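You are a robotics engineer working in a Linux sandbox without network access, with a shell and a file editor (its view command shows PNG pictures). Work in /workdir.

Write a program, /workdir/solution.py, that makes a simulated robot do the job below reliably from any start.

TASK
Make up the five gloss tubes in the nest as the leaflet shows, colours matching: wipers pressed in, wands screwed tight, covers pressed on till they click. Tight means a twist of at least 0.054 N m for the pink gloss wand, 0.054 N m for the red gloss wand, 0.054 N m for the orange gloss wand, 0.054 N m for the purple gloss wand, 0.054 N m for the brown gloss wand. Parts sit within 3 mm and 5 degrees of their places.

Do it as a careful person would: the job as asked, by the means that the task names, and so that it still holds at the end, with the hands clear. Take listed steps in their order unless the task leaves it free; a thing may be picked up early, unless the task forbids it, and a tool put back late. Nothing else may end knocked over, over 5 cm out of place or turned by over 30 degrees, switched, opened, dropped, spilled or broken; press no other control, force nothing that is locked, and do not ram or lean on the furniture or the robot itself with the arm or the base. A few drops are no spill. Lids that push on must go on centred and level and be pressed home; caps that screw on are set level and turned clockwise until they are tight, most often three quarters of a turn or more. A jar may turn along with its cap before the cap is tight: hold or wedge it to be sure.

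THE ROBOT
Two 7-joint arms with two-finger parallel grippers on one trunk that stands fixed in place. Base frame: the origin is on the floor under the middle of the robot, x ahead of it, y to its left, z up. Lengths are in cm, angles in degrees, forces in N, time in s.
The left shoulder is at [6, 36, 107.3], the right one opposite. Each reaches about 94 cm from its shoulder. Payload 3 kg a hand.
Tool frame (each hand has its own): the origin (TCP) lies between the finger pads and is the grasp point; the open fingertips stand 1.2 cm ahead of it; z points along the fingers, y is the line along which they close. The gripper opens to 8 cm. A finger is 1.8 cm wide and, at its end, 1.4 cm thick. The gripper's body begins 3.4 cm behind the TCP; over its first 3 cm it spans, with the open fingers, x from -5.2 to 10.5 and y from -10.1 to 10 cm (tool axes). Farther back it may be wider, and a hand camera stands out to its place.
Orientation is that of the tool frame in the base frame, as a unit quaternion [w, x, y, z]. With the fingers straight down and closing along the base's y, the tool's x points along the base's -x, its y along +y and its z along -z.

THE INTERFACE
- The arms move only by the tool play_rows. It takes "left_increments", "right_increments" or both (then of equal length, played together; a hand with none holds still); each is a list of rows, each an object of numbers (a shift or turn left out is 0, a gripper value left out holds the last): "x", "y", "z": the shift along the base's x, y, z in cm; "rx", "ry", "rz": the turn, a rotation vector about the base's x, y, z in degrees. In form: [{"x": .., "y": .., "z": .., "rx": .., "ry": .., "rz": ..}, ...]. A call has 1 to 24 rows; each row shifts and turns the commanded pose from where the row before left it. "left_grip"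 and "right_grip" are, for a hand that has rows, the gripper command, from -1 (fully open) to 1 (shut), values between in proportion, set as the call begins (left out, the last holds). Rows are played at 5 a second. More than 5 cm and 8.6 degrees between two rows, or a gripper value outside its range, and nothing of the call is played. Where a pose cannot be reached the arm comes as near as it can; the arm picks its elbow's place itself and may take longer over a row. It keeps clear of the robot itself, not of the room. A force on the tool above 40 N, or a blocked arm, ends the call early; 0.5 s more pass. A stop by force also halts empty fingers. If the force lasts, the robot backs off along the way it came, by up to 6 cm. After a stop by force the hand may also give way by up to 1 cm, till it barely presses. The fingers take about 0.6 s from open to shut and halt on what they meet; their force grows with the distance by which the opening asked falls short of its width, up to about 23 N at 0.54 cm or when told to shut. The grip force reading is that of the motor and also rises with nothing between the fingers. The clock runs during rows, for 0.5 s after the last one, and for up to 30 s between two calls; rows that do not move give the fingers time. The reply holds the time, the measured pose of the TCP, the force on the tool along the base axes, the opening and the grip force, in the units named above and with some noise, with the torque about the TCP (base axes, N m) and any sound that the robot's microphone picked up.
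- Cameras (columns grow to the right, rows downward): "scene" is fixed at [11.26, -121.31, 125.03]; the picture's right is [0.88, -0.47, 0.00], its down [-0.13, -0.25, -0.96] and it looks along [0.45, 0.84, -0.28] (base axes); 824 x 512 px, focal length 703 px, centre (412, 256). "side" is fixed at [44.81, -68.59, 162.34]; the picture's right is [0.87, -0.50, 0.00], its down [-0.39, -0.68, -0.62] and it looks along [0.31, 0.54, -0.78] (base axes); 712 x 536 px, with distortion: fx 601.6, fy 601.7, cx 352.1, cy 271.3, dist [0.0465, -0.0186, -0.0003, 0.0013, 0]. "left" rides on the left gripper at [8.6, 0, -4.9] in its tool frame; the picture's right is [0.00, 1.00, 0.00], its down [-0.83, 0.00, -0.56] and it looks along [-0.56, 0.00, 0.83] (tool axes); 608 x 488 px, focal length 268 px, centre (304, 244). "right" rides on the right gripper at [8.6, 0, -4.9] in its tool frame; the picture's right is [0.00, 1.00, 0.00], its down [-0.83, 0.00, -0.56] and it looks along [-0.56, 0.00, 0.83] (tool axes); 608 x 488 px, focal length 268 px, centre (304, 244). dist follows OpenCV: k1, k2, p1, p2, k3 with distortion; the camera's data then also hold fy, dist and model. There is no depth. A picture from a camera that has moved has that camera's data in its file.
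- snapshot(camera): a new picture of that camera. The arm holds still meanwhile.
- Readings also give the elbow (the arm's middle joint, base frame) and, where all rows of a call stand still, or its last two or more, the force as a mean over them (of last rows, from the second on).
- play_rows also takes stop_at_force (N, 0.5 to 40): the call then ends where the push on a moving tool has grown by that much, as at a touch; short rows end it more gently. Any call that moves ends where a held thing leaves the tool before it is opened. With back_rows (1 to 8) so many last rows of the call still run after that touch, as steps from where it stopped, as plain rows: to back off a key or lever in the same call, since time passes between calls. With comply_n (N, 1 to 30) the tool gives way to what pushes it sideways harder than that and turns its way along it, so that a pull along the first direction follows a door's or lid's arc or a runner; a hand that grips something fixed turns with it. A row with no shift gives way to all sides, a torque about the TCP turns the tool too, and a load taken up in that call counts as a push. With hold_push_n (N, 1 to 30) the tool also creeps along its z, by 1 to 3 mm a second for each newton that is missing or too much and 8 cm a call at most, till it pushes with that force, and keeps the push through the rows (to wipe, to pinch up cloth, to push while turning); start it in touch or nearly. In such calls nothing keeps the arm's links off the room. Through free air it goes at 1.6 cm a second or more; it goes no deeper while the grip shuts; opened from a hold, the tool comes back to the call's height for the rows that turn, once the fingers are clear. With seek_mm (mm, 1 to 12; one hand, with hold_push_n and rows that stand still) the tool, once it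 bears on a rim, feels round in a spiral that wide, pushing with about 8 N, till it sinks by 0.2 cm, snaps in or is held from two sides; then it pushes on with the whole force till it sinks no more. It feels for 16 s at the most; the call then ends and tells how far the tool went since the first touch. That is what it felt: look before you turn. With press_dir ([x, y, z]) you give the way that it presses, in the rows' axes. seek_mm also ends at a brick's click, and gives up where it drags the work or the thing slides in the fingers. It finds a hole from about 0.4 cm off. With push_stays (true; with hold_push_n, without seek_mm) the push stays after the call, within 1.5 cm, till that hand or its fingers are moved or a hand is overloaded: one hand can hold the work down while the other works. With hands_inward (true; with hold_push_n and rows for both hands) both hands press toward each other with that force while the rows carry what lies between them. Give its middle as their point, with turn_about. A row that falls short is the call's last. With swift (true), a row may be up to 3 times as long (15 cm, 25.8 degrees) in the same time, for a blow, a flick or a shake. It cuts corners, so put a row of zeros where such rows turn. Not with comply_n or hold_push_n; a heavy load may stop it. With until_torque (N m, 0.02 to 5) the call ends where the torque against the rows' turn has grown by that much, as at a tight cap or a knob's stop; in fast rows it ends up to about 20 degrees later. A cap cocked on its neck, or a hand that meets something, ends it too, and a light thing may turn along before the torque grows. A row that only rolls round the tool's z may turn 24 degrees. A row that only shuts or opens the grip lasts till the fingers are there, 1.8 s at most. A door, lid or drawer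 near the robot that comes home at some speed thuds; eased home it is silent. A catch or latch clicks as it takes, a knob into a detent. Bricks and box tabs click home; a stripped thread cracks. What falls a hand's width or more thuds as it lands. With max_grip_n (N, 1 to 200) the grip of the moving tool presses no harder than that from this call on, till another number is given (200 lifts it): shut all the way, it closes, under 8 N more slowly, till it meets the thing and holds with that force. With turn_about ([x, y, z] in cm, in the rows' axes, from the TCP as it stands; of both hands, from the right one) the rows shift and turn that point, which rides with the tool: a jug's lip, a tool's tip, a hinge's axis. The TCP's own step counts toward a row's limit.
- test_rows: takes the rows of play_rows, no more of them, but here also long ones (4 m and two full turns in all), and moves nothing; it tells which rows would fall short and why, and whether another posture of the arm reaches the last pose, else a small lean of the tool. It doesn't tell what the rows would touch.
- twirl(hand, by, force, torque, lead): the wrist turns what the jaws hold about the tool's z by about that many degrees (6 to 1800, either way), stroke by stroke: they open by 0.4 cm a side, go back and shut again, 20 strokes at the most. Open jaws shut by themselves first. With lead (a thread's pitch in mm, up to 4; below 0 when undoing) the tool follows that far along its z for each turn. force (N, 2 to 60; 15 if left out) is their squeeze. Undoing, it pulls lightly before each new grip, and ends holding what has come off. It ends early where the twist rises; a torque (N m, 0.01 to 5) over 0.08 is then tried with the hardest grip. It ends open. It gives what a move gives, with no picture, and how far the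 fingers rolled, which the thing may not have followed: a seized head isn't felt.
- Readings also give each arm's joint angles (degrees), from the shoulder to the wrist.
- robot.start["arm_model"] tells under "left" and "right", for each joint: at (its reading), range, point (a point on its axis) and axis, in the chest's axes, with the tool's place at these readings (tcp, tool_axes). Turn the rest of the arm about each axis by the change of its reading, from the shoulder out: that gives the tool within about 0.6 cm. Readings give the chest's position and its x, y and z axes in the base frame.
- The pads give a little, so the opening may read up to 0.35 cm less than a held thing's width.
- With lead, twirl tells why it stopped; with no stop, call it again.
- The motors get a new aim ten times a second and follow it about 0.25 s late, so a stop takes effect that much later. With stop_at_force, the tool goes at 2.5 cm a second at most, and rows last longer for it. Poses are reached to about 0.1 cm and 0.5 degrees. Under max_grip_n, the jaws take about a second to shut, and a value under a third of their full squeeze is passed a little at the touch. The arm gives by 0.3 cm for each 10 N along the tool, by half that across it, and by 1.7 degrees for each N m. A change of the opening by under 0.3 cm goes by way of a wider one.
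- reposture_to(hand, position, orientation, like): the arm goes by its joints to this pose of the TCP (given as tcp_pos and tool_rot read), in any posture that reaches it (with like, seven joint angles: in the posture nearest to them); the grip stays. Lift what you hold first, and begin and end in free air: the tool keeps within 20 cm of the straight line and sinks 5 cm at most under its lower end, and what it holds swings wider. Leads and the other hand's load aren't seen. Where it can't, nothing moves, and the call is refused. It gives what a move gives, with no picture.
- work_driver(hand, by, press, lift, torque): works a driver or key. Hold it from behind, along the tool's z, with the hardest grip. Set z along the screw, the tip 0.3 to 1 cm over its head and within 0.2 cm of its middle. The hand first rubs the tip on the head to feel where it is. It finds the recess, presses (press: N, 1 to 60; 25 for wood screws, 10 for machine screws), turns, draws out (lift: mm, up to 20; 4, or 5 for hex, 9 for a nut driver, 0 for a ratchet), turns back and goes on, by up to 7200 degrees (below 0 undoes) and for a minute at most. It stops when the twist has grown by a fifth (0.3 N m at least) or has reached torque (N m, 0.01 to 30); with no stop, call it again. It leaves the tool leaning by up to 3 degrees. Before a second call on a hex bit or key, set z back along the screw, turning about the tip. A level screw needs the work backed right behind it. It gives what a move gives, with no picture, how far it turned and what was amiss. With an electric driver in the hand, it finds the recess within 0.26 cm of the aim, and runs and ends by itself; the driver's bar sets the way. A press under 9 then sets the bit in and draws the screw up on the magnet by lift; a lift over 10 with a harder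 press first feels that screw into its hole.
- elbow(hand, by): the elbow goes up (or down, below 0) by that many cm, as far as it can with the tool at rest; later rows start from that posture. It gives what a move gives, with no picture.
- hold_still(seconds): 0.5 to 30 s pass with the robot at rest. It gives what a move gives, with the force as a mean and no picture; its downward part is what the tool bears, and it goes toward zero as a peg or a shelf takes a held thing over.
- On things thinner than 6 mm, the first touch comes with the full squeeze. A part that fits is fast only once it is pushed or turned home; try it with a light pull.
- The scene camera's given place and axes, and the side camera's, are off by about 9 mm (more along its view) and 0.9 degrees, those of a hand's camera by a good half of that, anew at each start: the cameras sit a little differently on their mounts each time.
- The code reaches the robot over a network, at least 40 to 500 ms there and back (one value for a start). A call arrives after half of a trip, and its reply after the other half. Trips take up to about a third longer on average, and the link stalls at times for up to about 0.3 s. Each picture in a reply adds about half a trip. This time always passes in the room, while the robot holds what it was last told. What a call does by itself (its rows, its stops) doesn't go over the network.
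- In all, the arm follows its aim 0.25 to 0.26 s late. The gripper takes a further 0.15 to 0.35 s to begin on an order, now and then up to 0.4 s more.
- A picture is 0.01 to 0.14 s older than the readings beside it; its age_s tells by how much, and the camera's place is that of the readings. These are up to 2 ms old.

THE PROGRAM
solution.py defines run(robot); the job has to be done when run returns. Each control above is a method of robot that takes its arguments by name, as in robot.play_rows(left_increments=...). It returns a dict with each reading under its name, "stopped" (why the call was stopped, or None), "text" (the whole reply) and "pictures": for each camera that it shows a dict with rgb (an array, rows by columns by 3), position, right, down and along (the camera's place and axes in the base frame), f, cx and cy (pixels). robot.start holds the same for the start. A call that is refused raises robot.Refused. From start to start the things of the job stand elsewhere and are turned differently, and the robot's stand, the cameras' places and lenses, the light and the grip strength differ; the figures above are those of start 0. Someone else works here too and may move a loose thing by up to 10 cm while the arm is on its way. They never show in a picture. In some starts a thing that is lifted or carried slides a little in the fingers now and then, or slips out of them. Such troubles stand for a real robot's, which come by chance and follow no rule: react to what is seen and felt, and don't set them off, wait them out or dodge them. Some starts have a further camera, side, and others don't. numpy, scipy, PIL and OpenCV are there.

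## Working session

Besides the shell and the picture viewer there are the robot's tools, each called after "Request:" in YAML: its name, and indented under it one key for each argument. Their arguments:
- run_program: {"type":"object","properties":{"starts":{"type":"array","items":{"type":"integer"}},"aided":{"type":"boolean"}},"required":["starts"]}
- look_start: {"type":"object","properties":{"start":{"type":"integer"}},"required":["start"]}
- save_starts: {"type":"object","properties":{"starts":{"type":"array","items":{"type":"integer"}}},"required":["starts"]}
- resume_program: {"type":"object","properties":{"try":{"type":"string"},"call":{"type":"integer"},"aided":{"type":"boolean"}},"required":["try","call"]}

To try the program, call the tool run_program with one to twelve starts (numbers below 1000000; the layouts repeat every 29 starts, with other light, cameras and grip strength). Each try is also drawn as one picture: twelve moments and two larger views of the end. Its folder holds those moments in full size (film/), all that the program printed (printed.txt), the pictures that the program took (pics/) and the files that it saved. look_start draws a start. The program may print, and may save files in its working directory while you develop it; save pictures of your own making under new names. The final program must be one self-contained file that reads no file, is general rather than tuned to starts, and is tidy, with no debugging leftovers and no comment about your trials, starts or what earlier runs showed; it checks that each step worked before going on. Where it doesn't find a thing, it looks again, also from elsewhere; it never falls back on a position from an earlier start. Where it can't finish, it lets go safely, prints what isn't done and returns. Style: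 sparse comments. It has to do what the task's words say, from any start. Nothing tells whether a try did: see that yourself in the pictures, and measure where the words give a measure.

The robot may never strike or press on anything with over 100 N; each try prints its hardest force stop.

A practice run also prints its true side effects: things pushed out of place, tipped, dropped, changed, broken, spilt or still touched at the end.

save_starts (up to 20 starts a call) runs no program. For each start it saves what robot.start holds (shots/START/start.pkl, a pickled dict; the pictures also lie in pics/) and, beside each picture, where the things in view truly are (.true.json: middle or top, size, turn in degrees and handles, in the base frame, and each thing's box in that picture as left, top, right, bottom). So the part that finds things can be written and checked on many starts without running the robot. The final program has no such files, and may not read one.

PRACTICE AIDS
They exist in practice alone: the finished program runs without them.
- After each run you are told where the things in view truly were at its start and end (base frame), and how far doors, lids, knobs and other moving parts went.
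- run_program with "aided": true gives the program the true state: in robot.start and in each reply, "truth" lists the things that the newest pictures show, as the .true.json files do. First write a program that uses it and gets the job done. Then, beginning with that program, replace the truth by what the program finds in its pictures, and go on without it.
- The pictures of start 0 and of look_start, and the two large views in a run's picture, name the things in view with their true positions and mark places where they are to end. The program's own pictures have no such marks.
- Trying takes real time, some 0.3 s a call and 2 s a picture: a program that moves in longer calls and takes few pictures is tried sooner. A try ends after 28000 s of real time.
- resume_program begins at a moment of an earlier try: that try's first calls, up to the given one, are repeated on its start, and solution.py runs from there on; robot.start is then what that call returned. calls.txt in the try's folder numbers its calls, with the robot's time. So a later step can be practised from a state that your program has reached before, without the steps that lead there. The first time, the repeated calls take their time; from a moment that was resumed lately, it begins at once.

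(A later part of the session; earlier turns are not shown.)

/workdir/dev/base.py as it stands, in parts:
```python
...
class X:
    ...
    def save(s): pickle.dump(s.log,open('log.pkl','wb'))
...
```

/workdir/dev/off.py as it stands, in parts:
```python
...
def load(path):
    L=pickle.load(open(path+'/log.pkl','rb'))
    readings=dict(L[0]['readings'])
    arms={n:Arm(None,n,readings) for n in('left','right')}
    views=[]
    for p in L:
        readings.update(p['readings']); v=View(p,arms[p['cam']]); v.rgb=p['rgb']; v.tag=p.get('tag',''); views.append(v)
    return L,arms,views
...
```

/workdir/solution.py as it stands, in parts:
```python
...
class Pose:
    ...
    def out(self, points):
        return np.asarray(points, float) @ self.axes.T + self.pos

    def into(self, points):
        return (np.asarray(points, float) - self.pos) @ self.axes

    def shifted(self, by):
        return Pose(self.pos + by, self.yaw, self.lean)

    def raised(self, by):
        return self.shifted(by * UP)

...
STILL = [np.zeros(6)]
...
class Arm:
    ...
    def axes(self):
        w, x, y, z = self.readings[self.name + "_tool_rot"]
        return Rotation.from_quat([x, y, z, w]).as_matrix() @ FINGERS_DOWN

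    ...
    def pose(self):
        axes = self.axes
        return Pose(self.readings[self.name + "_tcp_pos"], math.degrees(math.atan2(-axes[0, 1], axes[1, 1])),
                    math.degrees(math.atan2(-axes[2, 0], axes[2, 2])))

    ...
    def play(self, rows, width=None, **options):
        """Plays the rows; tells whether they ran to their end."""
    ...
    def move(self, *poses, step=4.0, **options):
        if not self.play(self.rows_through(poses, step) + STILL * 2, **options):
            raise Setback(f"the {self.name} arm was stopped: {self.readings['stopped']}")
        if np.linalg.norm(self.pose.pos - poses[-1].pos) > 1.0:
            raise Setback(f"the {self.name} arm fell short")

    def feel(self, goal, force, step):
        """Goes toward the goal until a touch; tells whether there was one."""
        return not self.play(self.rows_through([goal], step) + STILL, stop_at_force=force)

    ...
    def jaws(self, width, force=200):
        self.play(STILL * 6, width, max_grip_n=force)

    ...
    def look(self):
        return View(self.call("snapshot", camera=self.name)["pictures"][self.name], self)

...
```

View /workdir/view/a.png

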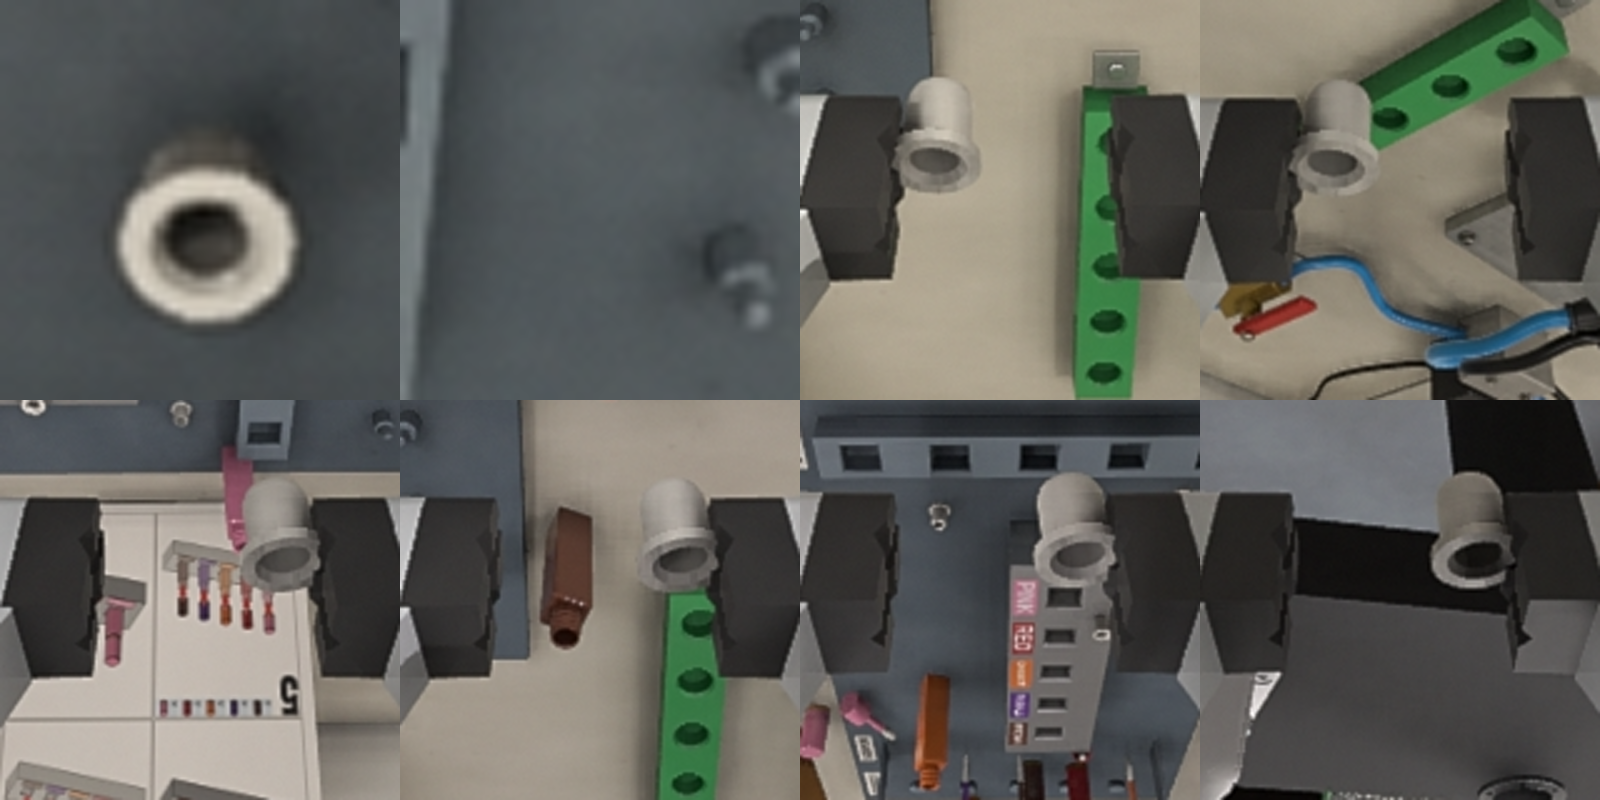

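```bash
cd /workdir && python - <<'E'
import pickle
L=pickle.load(open('runs/020_start37/log.pkl','rb')); m=L[0]['readings']['arm_model']
open('dev/mini.py','w').write(f'''
np.set_printoptions(precision=2, suppress=True)
def mini(robot, name):
    r = dict(robot.start); r.setdefault('arm_model', {{n: {{'point': [p]}} for n, p in {[(n,m[n]['point'][0]) for n in ('left','right')]}}})
    return Arm(robot, name, r)
def st(a, tag=''):
    R = a.readings; W = [t for t in R.get('truth') or [] if t['name'] in ('wiper', 'pink gloss tube') and np.linalg.norm((a.pose.pos - t['centre'])[:2]) < 3]
    print(tag, a.pose.pos, a.pose.axes.T @ R[a.name + '_force'], a.opening, [(t['centre'], t['tilt']) for t in W], a.heard); a.heard = ''
''')
E
cat src/*.py dev/mini.py - > solution.py <<'E'
def run(robot):
    a = mini(robot, 'left'); st(a); p = a.pose
    a.jaws(1.6); st(a, 'open')
    for k in range(1, 8):
        t = a.feel(Pose(p.out((.25 * k, 0, 0)), p.yaw), 15, .1); st(a, f'x {t}')
        if np.linalg.norm(a.readings['left_force']) > 20: break
    a.move(a.pose.raised(2), step=.3); st(a, 'up'); a.jaws(0, 5); st(a, 'shut'); a.look()
E
```

```text
(no output)
```

Request:
resume_program:
  try: "020_start37"
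  call: 516
  aided: true

```text
start 37: the program ran to its end; ended at 793 s after 11 calls; force stops 0; side effects: gloss wiper brown is still touched; picture: runs/023_start37/film.png
truly, at the start (base frame, cm): pink gloss tube middle [54.5, -1.3, 79.6], turned -60.0 degrees; red gloss tube middle [72.6, -23.5, 79.6], turned 96.0 degrees; orange gloss tube middle [53.0, 17.4, 79.6], turned 168.0 degrees; purple gloss tube middle [50.0, -8.3, 79.6], turned -95.0 degrees; brown gloss tube middle [64.0, 23.1, 78.7], turned -176.0 degrees; wiper middle [50.5, 13.5, 77.7], turned 90.0 degrees; pink gloss wand middle [65.5, -37.5, 80.2], turned 90.0 degrees; pink cover middle [46.9, -26.7, 77.6], turned -45.0 degrees; wiper middle [55.5, 13.5, 77.7], turned 90.0 degrees; red gloss wand middle [50.5, -37.5, 80.2], turned 90.0 degrees; red cover middle [55.1, -55.4, 76.7], turned 1.0 degrees; wiper middle [60.5, 13.5, 77.7], turned 90.0 degrees; orange gloss wand middle [70.5, -37.5, 80.2], turned 90.0 degrees; orange cover middle [41.6, -32.7, 76.7], turned -148.0 degrees; wiper middle [65.5, 13.5, 77.7], turned 90.0 degrees; purple gloss wand middle [55.5, -37.5, 80.2], turned 90.0 degrees
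truly, at the end (base frame, cm): pink gloss tube middle [62.6, -7.3, 80.4], turned -90.0 degrees; red gloss tube middle [62.6, -12.4, 80.4], turned 180.0 degrees; orange gloss tube middle [62.6, -17.4, 80.4], turned 180.0 degrees; purple gloss tube middle [62.6, -22.3, 80.4], turned -90.0 degrees; brown gloss tube middle [62.5, -27.3, 80.4], turned 90.0 degrees; wiper middle [62.6, -22.3, 83.7], turned 51.0 degrees; pink gloss wand middle [65.5, -37.5, 80.2], turned 90.0 degrees; pink cover middle [46.9, -26.7, 77.6], turned -45.0 degrees; wiper middle [62.5, -27.3, 83.7], turned 58.0 degrees; red gloss wand middle [50.5, -37.5, 80.2], turned 90.0 degrees; red cover middle [55.1, -55.4, 76.7], turned 1.0 degrees; wiper middle [62.6, -17.4, 83.7], turned 59.0 degrees; orange gloss wand middle [70.5, -37.5, 80.2], turned 90.0 degrees; orange cover middle [41.6, -32.7, 76.7], turned -148.0 degrees; wiper middle [62.6, -12.4, 83.7], turned 90.0 degrees; purple gloss wand middle [55.5, -37.5, 80.2], turned 90.0 degrees
 [62.54 -5.97 85.34] [-0.39 -0.31  1.7 ] 1.11 [([62.5, -6.0, 80.4], 1)] 
open [62.46 -5.92 85.38] [ 0.13  0.48 -0.1 ] 1.64 [([62.4, -6.0, 80.5], 3)] 
x False [62.53 -6.11 85.38] [-1.3   0.56  0.7 ] 1.64 [([62.4, -6.1, 80.5], 3)] 
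x False [62.71 -6.24 85.38] [-4.21  1.66  0.49] 1.63 [([62.5, -6.1, 80.5], 3)] 
x False [62.82 -6.28 85.37] [-10.02   2.11   2.53] 1.63 [([62.5, -6.1, 80.4], 3)] 
x False [62.91 -6.43 85.37] [-13.72   2.19   2.  ] 1.59 [([62.6, -6.3, 80.4], 3)] 
x False [62.83 -7.25 85.36] [-11.03   3.26   0.79] 1.55 [([62.6, -7.1, 80.4], 3)] 
x False [62.88 -7.48 85.39] [-11.92   1.52   3.67] 1.6 [([62.6, -7.3, 80.5], 4)] 
x False [62.99 -7.51 85.41] [-15.42   0.8    4.59] 1.61 [([62.7, -7.3, 80.5], 5)] 
up [62.89 -8.1  87.43] [-0.78  0.21 -0.69] 1.61 [([62.6, -7.3, 80.4], 0)] 
shut [62.89 -8.1  87.43] [ 0.34 -1.44 -0.1 ] 1.15 [([62.6, -7.3, 80.4], 0)]
```

```bash
cd /workdir && cat src/*.py dev/mini.py - > solution.py <<'E'
def run(robot):
    a = mini(robot, 'left'); st(a); p = a.pose
    a.feel(p.raised(-.7), 8, .08); st(a, 'home'); p = a.pose
    a.jaws(1.6); st(a, 'open')
    for k in range(1, 9):
        t = a.feel(Pose(p.pos, p.yaw + 12 * k), 6, .1); st(a, f'turn {t} {a.readings["left_torque"][2]}')
    a.move(a.pose.raised(1), step=.3); st(a, 'up')
    a.move(a.pose.raised(1), step=.3); st(a, 'up'); a.jaws(0, 5); st(a, 'shut'); a.look()
E
```

```text
(no output)
```

Request:
resume_program:
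  try: "020_start37"
  call: 516
  aided: true

```text
start 37: the program ran to its end; ended at 793 s after 14 calls; force stops 0; side effects: gloss wiper brown is still touched; picture: runs/024_start37/film.png
truly, at the start (base frame, cm): pink gloss tube middle [54.5, -1.3, 79.6], turned -60.0 degrees; red gloss tube middle [72.6, -23.5, 79.6], turned 96.0 degrees; orange gloss tube middle [53.0, 17.4, 79.6], turned 168.0 degrees; purple gloss tube middle [50.0, -8.3, 79.6], turned -95.0 degrees; brown gloss tube middle [64.0, 23.1, 78.7], turned -176.0 degrees; wiper middle [50.5, 13.5, 77.7], turned 90.0 degrees; pink gloss wand middle [65.5, -37.5, 80.2], turned 90.0 degrees; pink cover middle [46.9, -26.7, 77.6], turned -45.0 degrees; wiper middle [55.5, 13.5, 77.7], turned 90.0 degrees; red gloss wand middle [50.5, -37.5, 80.2], turned 90.0 degrees; red cover middle [55.1, -55.4, 76.7], turned 1.0 degrees; wiper middle [60.5, 13.5, 77.7], turned 90.0 degrees; orange gloss wand middle [70.5, -37.5, 80.2], turned 90.0 degrees; orange cover middle [41.6, -32.7, 76.7], turned -148.0 degrees; wiper middle [65.5, 13.5, 77.7], turned 90.0 degrees; purple gloss wand middle [55.5, -37.5, 80.2], turned 90.0 degrees
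truly, at the end (base frame, cm): pink gloss tube middle [62.5, -5.9, 80.4], turned -90.0 degrees; red gloss tube middle [62.5, -11.0, 80.4], turned 180.0 degrees; orange gloss tube middle [62.5, -16.0, 80.4], turned 180.0 degrees; purple gloss tube middle [62.5, -20.9, 80.4], turned -90.0 degrees; brown gloss tube middle [62.5, -25.9, 80.4], turned 90.0 degrees; wiper middle [62.5, -20.9, 83.7], turned 51.0 degrees; pink gloss wand middle [65.5, -37.5, 80.2], turned 90.0 degrees; pink cover middle [46.9, -26.7, 77.6], turned -45.0 degrees; wiper middle [62.5, -25.9, 83.7], turned 58.0 degrees; red gloss wand middle [50.5, -37.5, 80.2], turned 90.0 degrees; red cover middle [55.1, -55.4, 76.7], turned 1.0 degrees; wiper middle [62.5, -16.0, 83.7], turned 59.0 degrees; orange gloss wand middle [70.5, -37.5, 80.2], turned 90.0 degrees; orange cover middle [41.6, -32.7, 76.7], turned -148.0 degrees; wiper middle [62.5, -11.0, 83.7], turned 91.0 degrees; purple gloss wand middle [55.5, -37.5, 80.2], turned 90.0 degrees
 [62.54 -5.97 85.34] [-0.39 -0.31  1.7 ] 1.11 [([62.5, -6.0, 80.4], 1)] 
home [62.54 -5.98 85.34] [-0.06  0.54  1.4 ] 1.11 [([62.5, -6.0, 80.4], 1)] 
open [62.45 -6.   85.36] [0.23 1.6  1.7 ] 1.58 [([62.4, -6.1, 80.5], 3)] 
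turn False 0.03 [62.47 -5.95 85.35] [-0.35  0.63  1.2 ] 1.59 [([62.4, -6.1, 80.5], 3)] 
turn False 0.01 [62.53 -6.04 85.39] [-0.45  0.24  0.  ] 1.59 [([62.5, -6.1, 80.5], 3)] 
turn False 0.03 [62.54 -6.01 85.38] [-0.13  0.16  0.4 ] 1.59 [([62.5, -6.1, 80.5], 3)] 
turn False 0.02 [62.56 -5.96 85.35] [-0.77  1.52  1.6 ] 1.58 [([62.5, -6.1, 80.4], 2)] 
turn False -0.01 [62.48 -5.95 85.33] [-0.9   1.42  1.3 ] 1.59 [([62.5, -6.1, 80.4], 2)] 
turn False 0.01 [62.53 -5.97 85.32] [-0.24  0.59  2.6 ] 1.58 [([62.6, -6.1, 80.4], 2)] 
turn False 0.01 [62.51 -5.97 85.32] [-0.11  1.23  2.3 ] 1.58 [([62.6, -6.1, 80.4], 2)] 
turn False -0.02 [62.52 -5.98 85.37] [-1.25  0.92  2.5 ] 1.59 [([62.6, -6.1, 80.5], 3)] 
up [62.5  -5.96 86.3 ] [0.2  0.78 0.2 ] 1.59 [([62.5, -5.9, 80.4], 0)] 
up [62.43 -6.   87.31] [-0.23  0.52  0.7 ] 1.59 [([62.5, -5.9, 80.4], 0)] 
shut [62.43 -6.   87.23] [-0.17  0.39 -0.7 ] 1.12 [([62.5, -5.9, 80.4], 0)]
```

```bash
cd /workdir && cat src/*.py dev/mini.py - > solution.py <<'E'
def run(robot):
    a = mini(robot, 'left'); st(a); p = a.pose; rng = np.random.default_rng(0)
    for name, way in (('B', [(1.2, 200), (0, 200)]), ('A', [(0, 7), (None, 200)]), ('full', [(0, 200)])):
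        o = []
        for n in range(40):
            for w, f in way: a.jaws(w, f); o.append(a.opening)
            a.jaws(2.2)
            if min(o) < 1.13: break
            q = Pose(p.pos, p.yaw + rng.uniform(-15, 15)); a.move(q.shifted((.05, .05, .3)), q)
        o = np.reshape(o, (-1, len(way))); print(name, len(o), np.sort(o, 0)[:6].T, np.median(o, 0), o[-1])
        if o.min() < 1.13: break
    a.move(a.pose.raised(3), step=.3); a.jaws(0, 5); st(a, 'shut')
E
```

```text
(no output)
```

Request:
resume_program:
  try: "020_start37"
  call: 506
  aided: true

```text
start 37: the program ran to its end; ended at 791 s after 17 calls; force stops 0; side effects: gloss wiper brown is still touched; picture: runs/025_start37/film.png
truly, at the start (base frame, cm): pink gloss tube middle [54.5, -1.3, 79.6], turned -60.0 degrees; red gloss tube middle [72.6, -23.5, 79.6], turned 96.0 degrees; orange gloss tube middle [53.0, 17.4, 79.6], turned 168.0 degrees; purple gloss tube middle [50.0, -8.3, 79.6], turned -95.0 degrees; brown gloss tube middle [64.0, 23.1, 78.7], turned -176.0 degrees; wiper middle [50.5, 13.5, 77.7], turned 90.0 degrees; pink gloss wand middle [65.5, -37.5, 80.2], turned 90.0 degrees; pink cover middle [46.9, -26.7, 77.6], turned -45.0 degrees; wiper middle [55.5, 13.5, 77.7], turned 90.0 degrees; red gloss wand middle [50.5, -37.5, 80.2], turned 90.0 degrees; red cover middle [55.1, -55.4, 76.7], turned 1.0 degrees; wiper middle [60.5, 13.5, 77.7], turned 90.0 degrees; orange gloss wand middle [70.5, -37.5, 80.2], turned 90.0 degrees; orange cover middle [41.6, -32.7, 76.7], turned -148.0 degrees; wiper middle [65.5, 13.5, 77.7], turned 90.0 degrees; purple gloss wand middle [55.5, -37.5, 80.2], turned 90.0 degrees
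truly, at the end (base frame, cm): pink gloss tube middle [62.5, -6.0, 80.4], turned -90.0 degrees; red gloss tube middle [62.5, -11.0, 80.4], turned 180.0 degrees; orange gloss tube middle [62.5, -16.0, 80.4], turned 180.0 degrees; purple gloss tube middle [62.5, -20.9, 80.4], turned -90.0 degrees; brown gloss tube middle [62.5, -25.9, 80.4], turned 90.0 degrees; wiper middle [62.5, -20.9, 83.7], turned 51.0 degrees; pink gloss wand middle [65.5, -37.5, 80.2], turned 90.0 degrees; pink cover middle [46.9, -26.7, 77.6], turned -45.0 degrees; wiper middle [62.5, -25.9, 83.7], turned 58.0 degrees; red gloss wand middle [50.5, -37.5, 80.2], turned 90.0 degrees; red cover middle [55.1, -55.4, 76.7], turned 1.0 degrees; wiper middle [62.5, -16.0, 83.7], turned 59.0 degrees; orange gloss wand middle [70.5, -37.5, 80.2], turned 90.0 degrees; orange cover middle [41.6, -32.7, 76.7], turned -148.0 degrees; wiper middle [62.5, -11.0, 83.7], turned 91.0 degrees; purple gloss wand middle [55.5, -37.5, 80.2], turned 90.0 degrees
 [69.04 10.97 77.78] [-0.1 -0.5  0.9] 2.18 [] 
B 4 [[1.19 1.27 1.28 1.29]
 [0.98 1.18 1.19 1.22]] [1.27 1.19] [1.19 0.98]
shut [69.12 10.96 80.82] [-0.61  0.37  0.9 ] 1.04 []
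```

```bash
cd /workdir && cat src/*.py dev/mini.py - > solution.py <<'E'
def run(robot):
    import pickle
    a = mini(robot, 'left'); p = Pose((69.04, 10.89, 77.76), -90); rng = np.random.default_rng(1); out = []; low = 0
    for n in range(150):
        q = Pose(p.pos, p.yaw + rng.uniform(-22, 22)); q = Pose(q.out((rng.uniform(-.1, .1), 0, rng.uniform(-.3, .15))), q.yaw)
        a.move(q.raised(.2), q); e = a.pose.into(p.pos)
        a.play(STILL * 4, 1.2); out.append([a.pose.yaw, *e, a.opening, a.readings['left_grasp_force']])
        low = low + 1 if a.opening < 1.235 else 0
        if low: print(n, np.array(out[-1])); cv2.imwrite(f'low{n}.png', (a.look().light[..., ::-1] ** .4545 * 255).astype(np.uint8))
        a.play(STILL * 3, 2.2)
        if low > 3: break
    pickle.dump(out, open('o.pkl', 'wb')); print(len(out), np.percentile(np.array(out)[:, 4:], [0, 10, 50, 90], axis=0).T)
    a.move(a.pose.raised(3), step=.3); a.jaws(0, 5); st(a, 'shut')
E
```

```text
(no output)
```

Request:
resume_program:
  try: "020_start37"
  call: 506

```text
start 37: the program ran to its end; ended at 1545 s after 467 calls; force stops 0; side effects: none; picture: runs/026_start37/film.png
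truly, at the start (base frame, cm): pink gloss tube middle [54.5, -1.3, 79.6], turned -60.0 degrees; red gloss tube middle [72.6, -23.5, 79.6], turned 96.0 degrees; orange gloss tube middle [53.0, 17.4, 79.6], turned 168.0 degrees; purple gloss tube middle [50.0, -8.3, 79.6], turned -95.0 degrees; brown gloss tube middle [64.0, 23.1, 78.7], turned -176.0 degrees; wiper middle [50.5, 13.5, 77.7], turned 90.0 degrees; pink gloss wand middle [65.5, -37.5, 80.2], turned 90.0 degrees; pink cover middle [46.9, -26.7, 77.6], turned -45.0 degrees; wiper middle [55.5, 13.5, 77.7], turned 90.0 degrees; red gloss wand middle [50.5, -37.5, 80.2], turned 90.0 degrees; red cover middle [55.1, -55.4, 76.7], turned 1.0 degrees; wiper middle [60.5, 13.5, 77.7], turned 90.0 degrees; orange gloss wand middle [70.5, -37.5, 80.2], turned 90.0 degrees; orange cover middle [41.6, -32.7, 76.7], turned -148.0 degrees; wiper middle [65.5, 13.5, 77.7], turned 90.0 degrees; purple gloss wand middle [55.5, -37.5, 80.2], turned 90.0 degrees
truly, at the end (base frame, cm): pink gloss tube middle [62.5, -6.0, 80.4], turned -90.0 degrees; red gloss tube middle [62.5, -11.0, 80.4], turned 180.0 degrees; orange gloss tube middle [62.5, -16.0, 80.4], turned 180.0 degrees; purple gloss tube middle [62.5, -20.9, 80.4], turned -90.0 degrees; brown gloss tube middle [62.5, -25.9, 80.4], turned 90.0 degrees; wiper middle [62.5, -20.9, 83.7], turned 51.0 degrees; pink gloss wand middle [65.5, -37.5, 80.2], turned 90.0 degrees; pink cover middle [46.9, -26.7, 77.6], turned -45.0 degrees; wiper middle [62.5, -25.9, 83.7], turned 58.0 degrees; red gloss wand middle [50.5, -37.5, 80.2], turned 90.0 degrees; red cover middle [55.1, -55.4, 76.7], turned 1.0 degrees; wiper middle [62.5, -16.0, 83.7], turned 59.0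 degrees; orange gloss wand middle [70.5, -37.5, 80.2], turned 90.0 degrees; orange cover middle [41.6, -32.7, 76.7], turned -148.0 degrees; wiper middle [62.5, -11.0, 83.7], turned 91.0 degrees; purple gloss wand middle [55.5, -37.5, 80.2], turned 90.0 degrees
9 [-99.66   0.13  -0.07  -0.14   1.22   2.1 ]
15 [-89.6    0.03   0.04  -0.03   1.2    0.7 ]
18 [-103.49    0.08    0.03   -0.09    1.15    1.7 ]
23 [-69.48   0.02  -0.04   0.     1.14   0.6 ]
25 [-111.19   -0.06   -0.02   -0.14    1.21    0.1 ]
46 [-81.56  -0.01  -0.01   0.27   1.23   0.1 ]
69 [-99.08  -0.02  -0.01   0.16   1.23   0.1 ]
79 [-74.63  -0.12  -0.08   0.28   1.23   0.  ]
84 [-93.    -0.03  -0.06   0.18   1.22   0.  ]
85 [-94.94   0.11  -0.04   0.26   1.2    0.1 ]
95 [-76.6   -0.02  -0.01  -0.1    1.16   0.1 ]
101 [-90.08   0.02  -0.06   0.04   1.21   0.1 ]
102 [-69.64   0.03   0.03  -0.16   1.23   0.  ]
114 [-103.32    0.04   -0.03    0.1     1.23    0.1 ]
141 [-80.99   0.02   0.08   0.16   1.23   0.1 ]
150 [[1.14 1.24 1.27 1.33]
 [0.   0.   0.1  0.1 ]]
shut [68.99 10.89 80.67] [ 0.63  0.   -0.5 ] 0.01 []
```

```bash
cd /workdir && python - <<'E'
import pickle,numpy as np,cv2
o=np.array(pickle.load(open('runs/026_start37/o.pkl','rb')))
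print(' '.join(f'{a:.2f}/{b:.1f}' for a,b in o[:40,4:]))
ims=[cv2.resize(cv2.imread(f'runs/026_start37/low{n}.png')[260:420,224:384],None,fx=2,fy=2,interpolation=cv2.INTER_CUBIC) for n in (9,15,18,23,25)]
cv2.imwrite('view/a.png',np.hstack(ims))
E
```

```text
2.71/0.0 1.33/0.0 1.35/0.1 1.31/0.1 1.33/0.1 1.33/0.1 1.32/0.1 1.35/0.0 1.33/0.1 1.22/2.1 1.33/0.0 2.61/0.0 1.33/0.1 1.30/0.0 1.34/0.1 1.20/0.7 1.25/3.1 1.28/0.1 1.15/1.7 1.42/11.5 1.30/0.1 1.24/0.1 1.36/0.0 1.14/0.6 1.28/0.1 1.21/0.1 1.28/0.0 1.33/0.1 1.32/0.1 1.29/0.1 1.29/0.2 1.28/0.1 1.29/0.1 1.28/0.1 1.27/0.2 1.31/0.0 1.28/0.1 1.27/0.1 1.27/0.0 1.28/0.1
```

View /workdir/view/a.png

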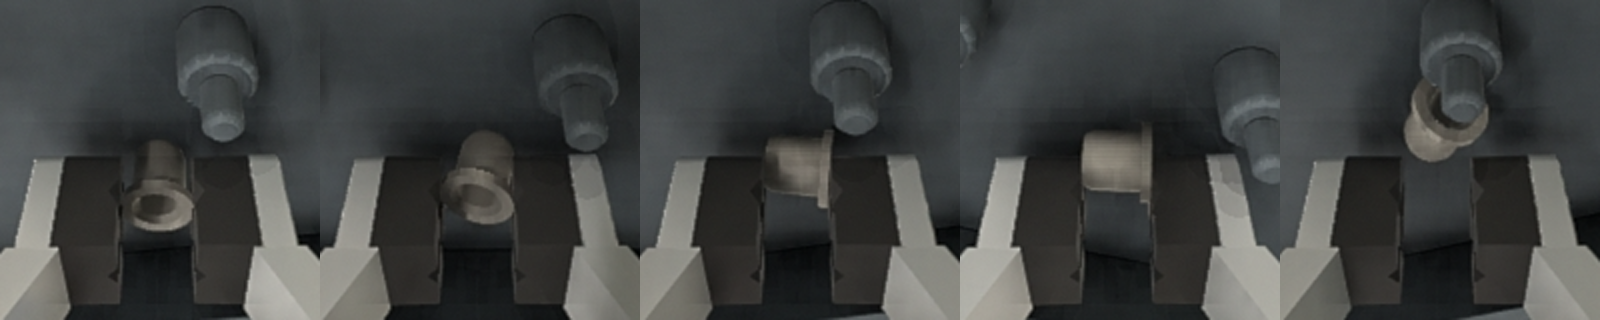

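```bash
cd /workdir && cat runs/01[3-9]*/trace.txt runs/02[01]*/trace.txt | grep "^>pick white" | sed -E 's/.*from \[[^]]*\] ([-0-9]+) .*/\1/' | sort -n | uniq -c | tr '\n' ';' | tr -s ' '; echo; grep -A4 "=measure white" runs/022_start37/trace.txt | head -5 | cut -c1-150;  cat src/*.py dev/mini.py - > solution.py <<'E'
def run(robot):
    name = min(('left', 'right'), key=lambda n: robot.start[n + '_tcp_pos'][2])
    a = mini(robot, name); p = a.pose; p = Pose(np.r_[np.round(p.pos[:2] * 2) / 2 + .02, 78.93], p.yaw); rng = np.random.default_rng(1); out = []
    for n in range(120):
        q = Pose(p.pos, p.yaw + rng.uniform(-22, 22))
        a.move(q.raised(.2), q); e = a.pose.into(p.pos)
        a.jaws(0, 7); o = a.opening; a.jaws(None, 200)
        w = min([t for t in a.readings.get('truth') or [] if t['name'] == 'wiper'], key=lambda t: np.linalg.norm(p.pos - t['centre']))
        out.append([a.pose.yaw, w['yaw'], w['tilt'], *e, o, a.opening])
        if a.opening < 1.1: break
        a.jaws(2.2)
        if np.linalg.norm(a.readings[name + '_force']) > 4: print('force', a.readings[name + '_force']); break
    out = np.array(out); np.save('o.npy', out); print(len(out), out[-1], np.percentile(out[:, 6:], [0, 10, 50, 90], axis=0).T)
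E
```

```text
 2 45; 1 60; 7 75; 60 90; 2 105; 1 138; 1 150; 1 255; 118 270; 9 300; 1 313; 4 315; 2 330;
=measure white wiper True agree 0.96 at [55.46 13.51 77.1 ] 0.0 0.0 moved [-0.03 -0.02  0.01] 0.0 
   #232 t364.1 r play_ 16 [5] [55.66 13.6  79.63] 90.2 -0.1 F[-0.1, 0.5, 0.2] T-0.02 o2.23 
   #233 t365.5 r play_ 4 [] [55.52 13.58 79.06] 90.2 -0.1 F[-0.3, 0.1, 0.8] T-0.01 o2.23 
   #234 t368.4 r play_ 6 [7, 1.0] [55.53 13.59 79.07] 90.2 -0.1 F[0.2, -0.1, 0.2] T0.0 o1.28 
   #235 t370.2 r play_ 6 [200] [55.53 13.59 79.07] 90.2 -0.1 F[-0.6, -0.2, -0.2] T-0.01 o1.19 
```

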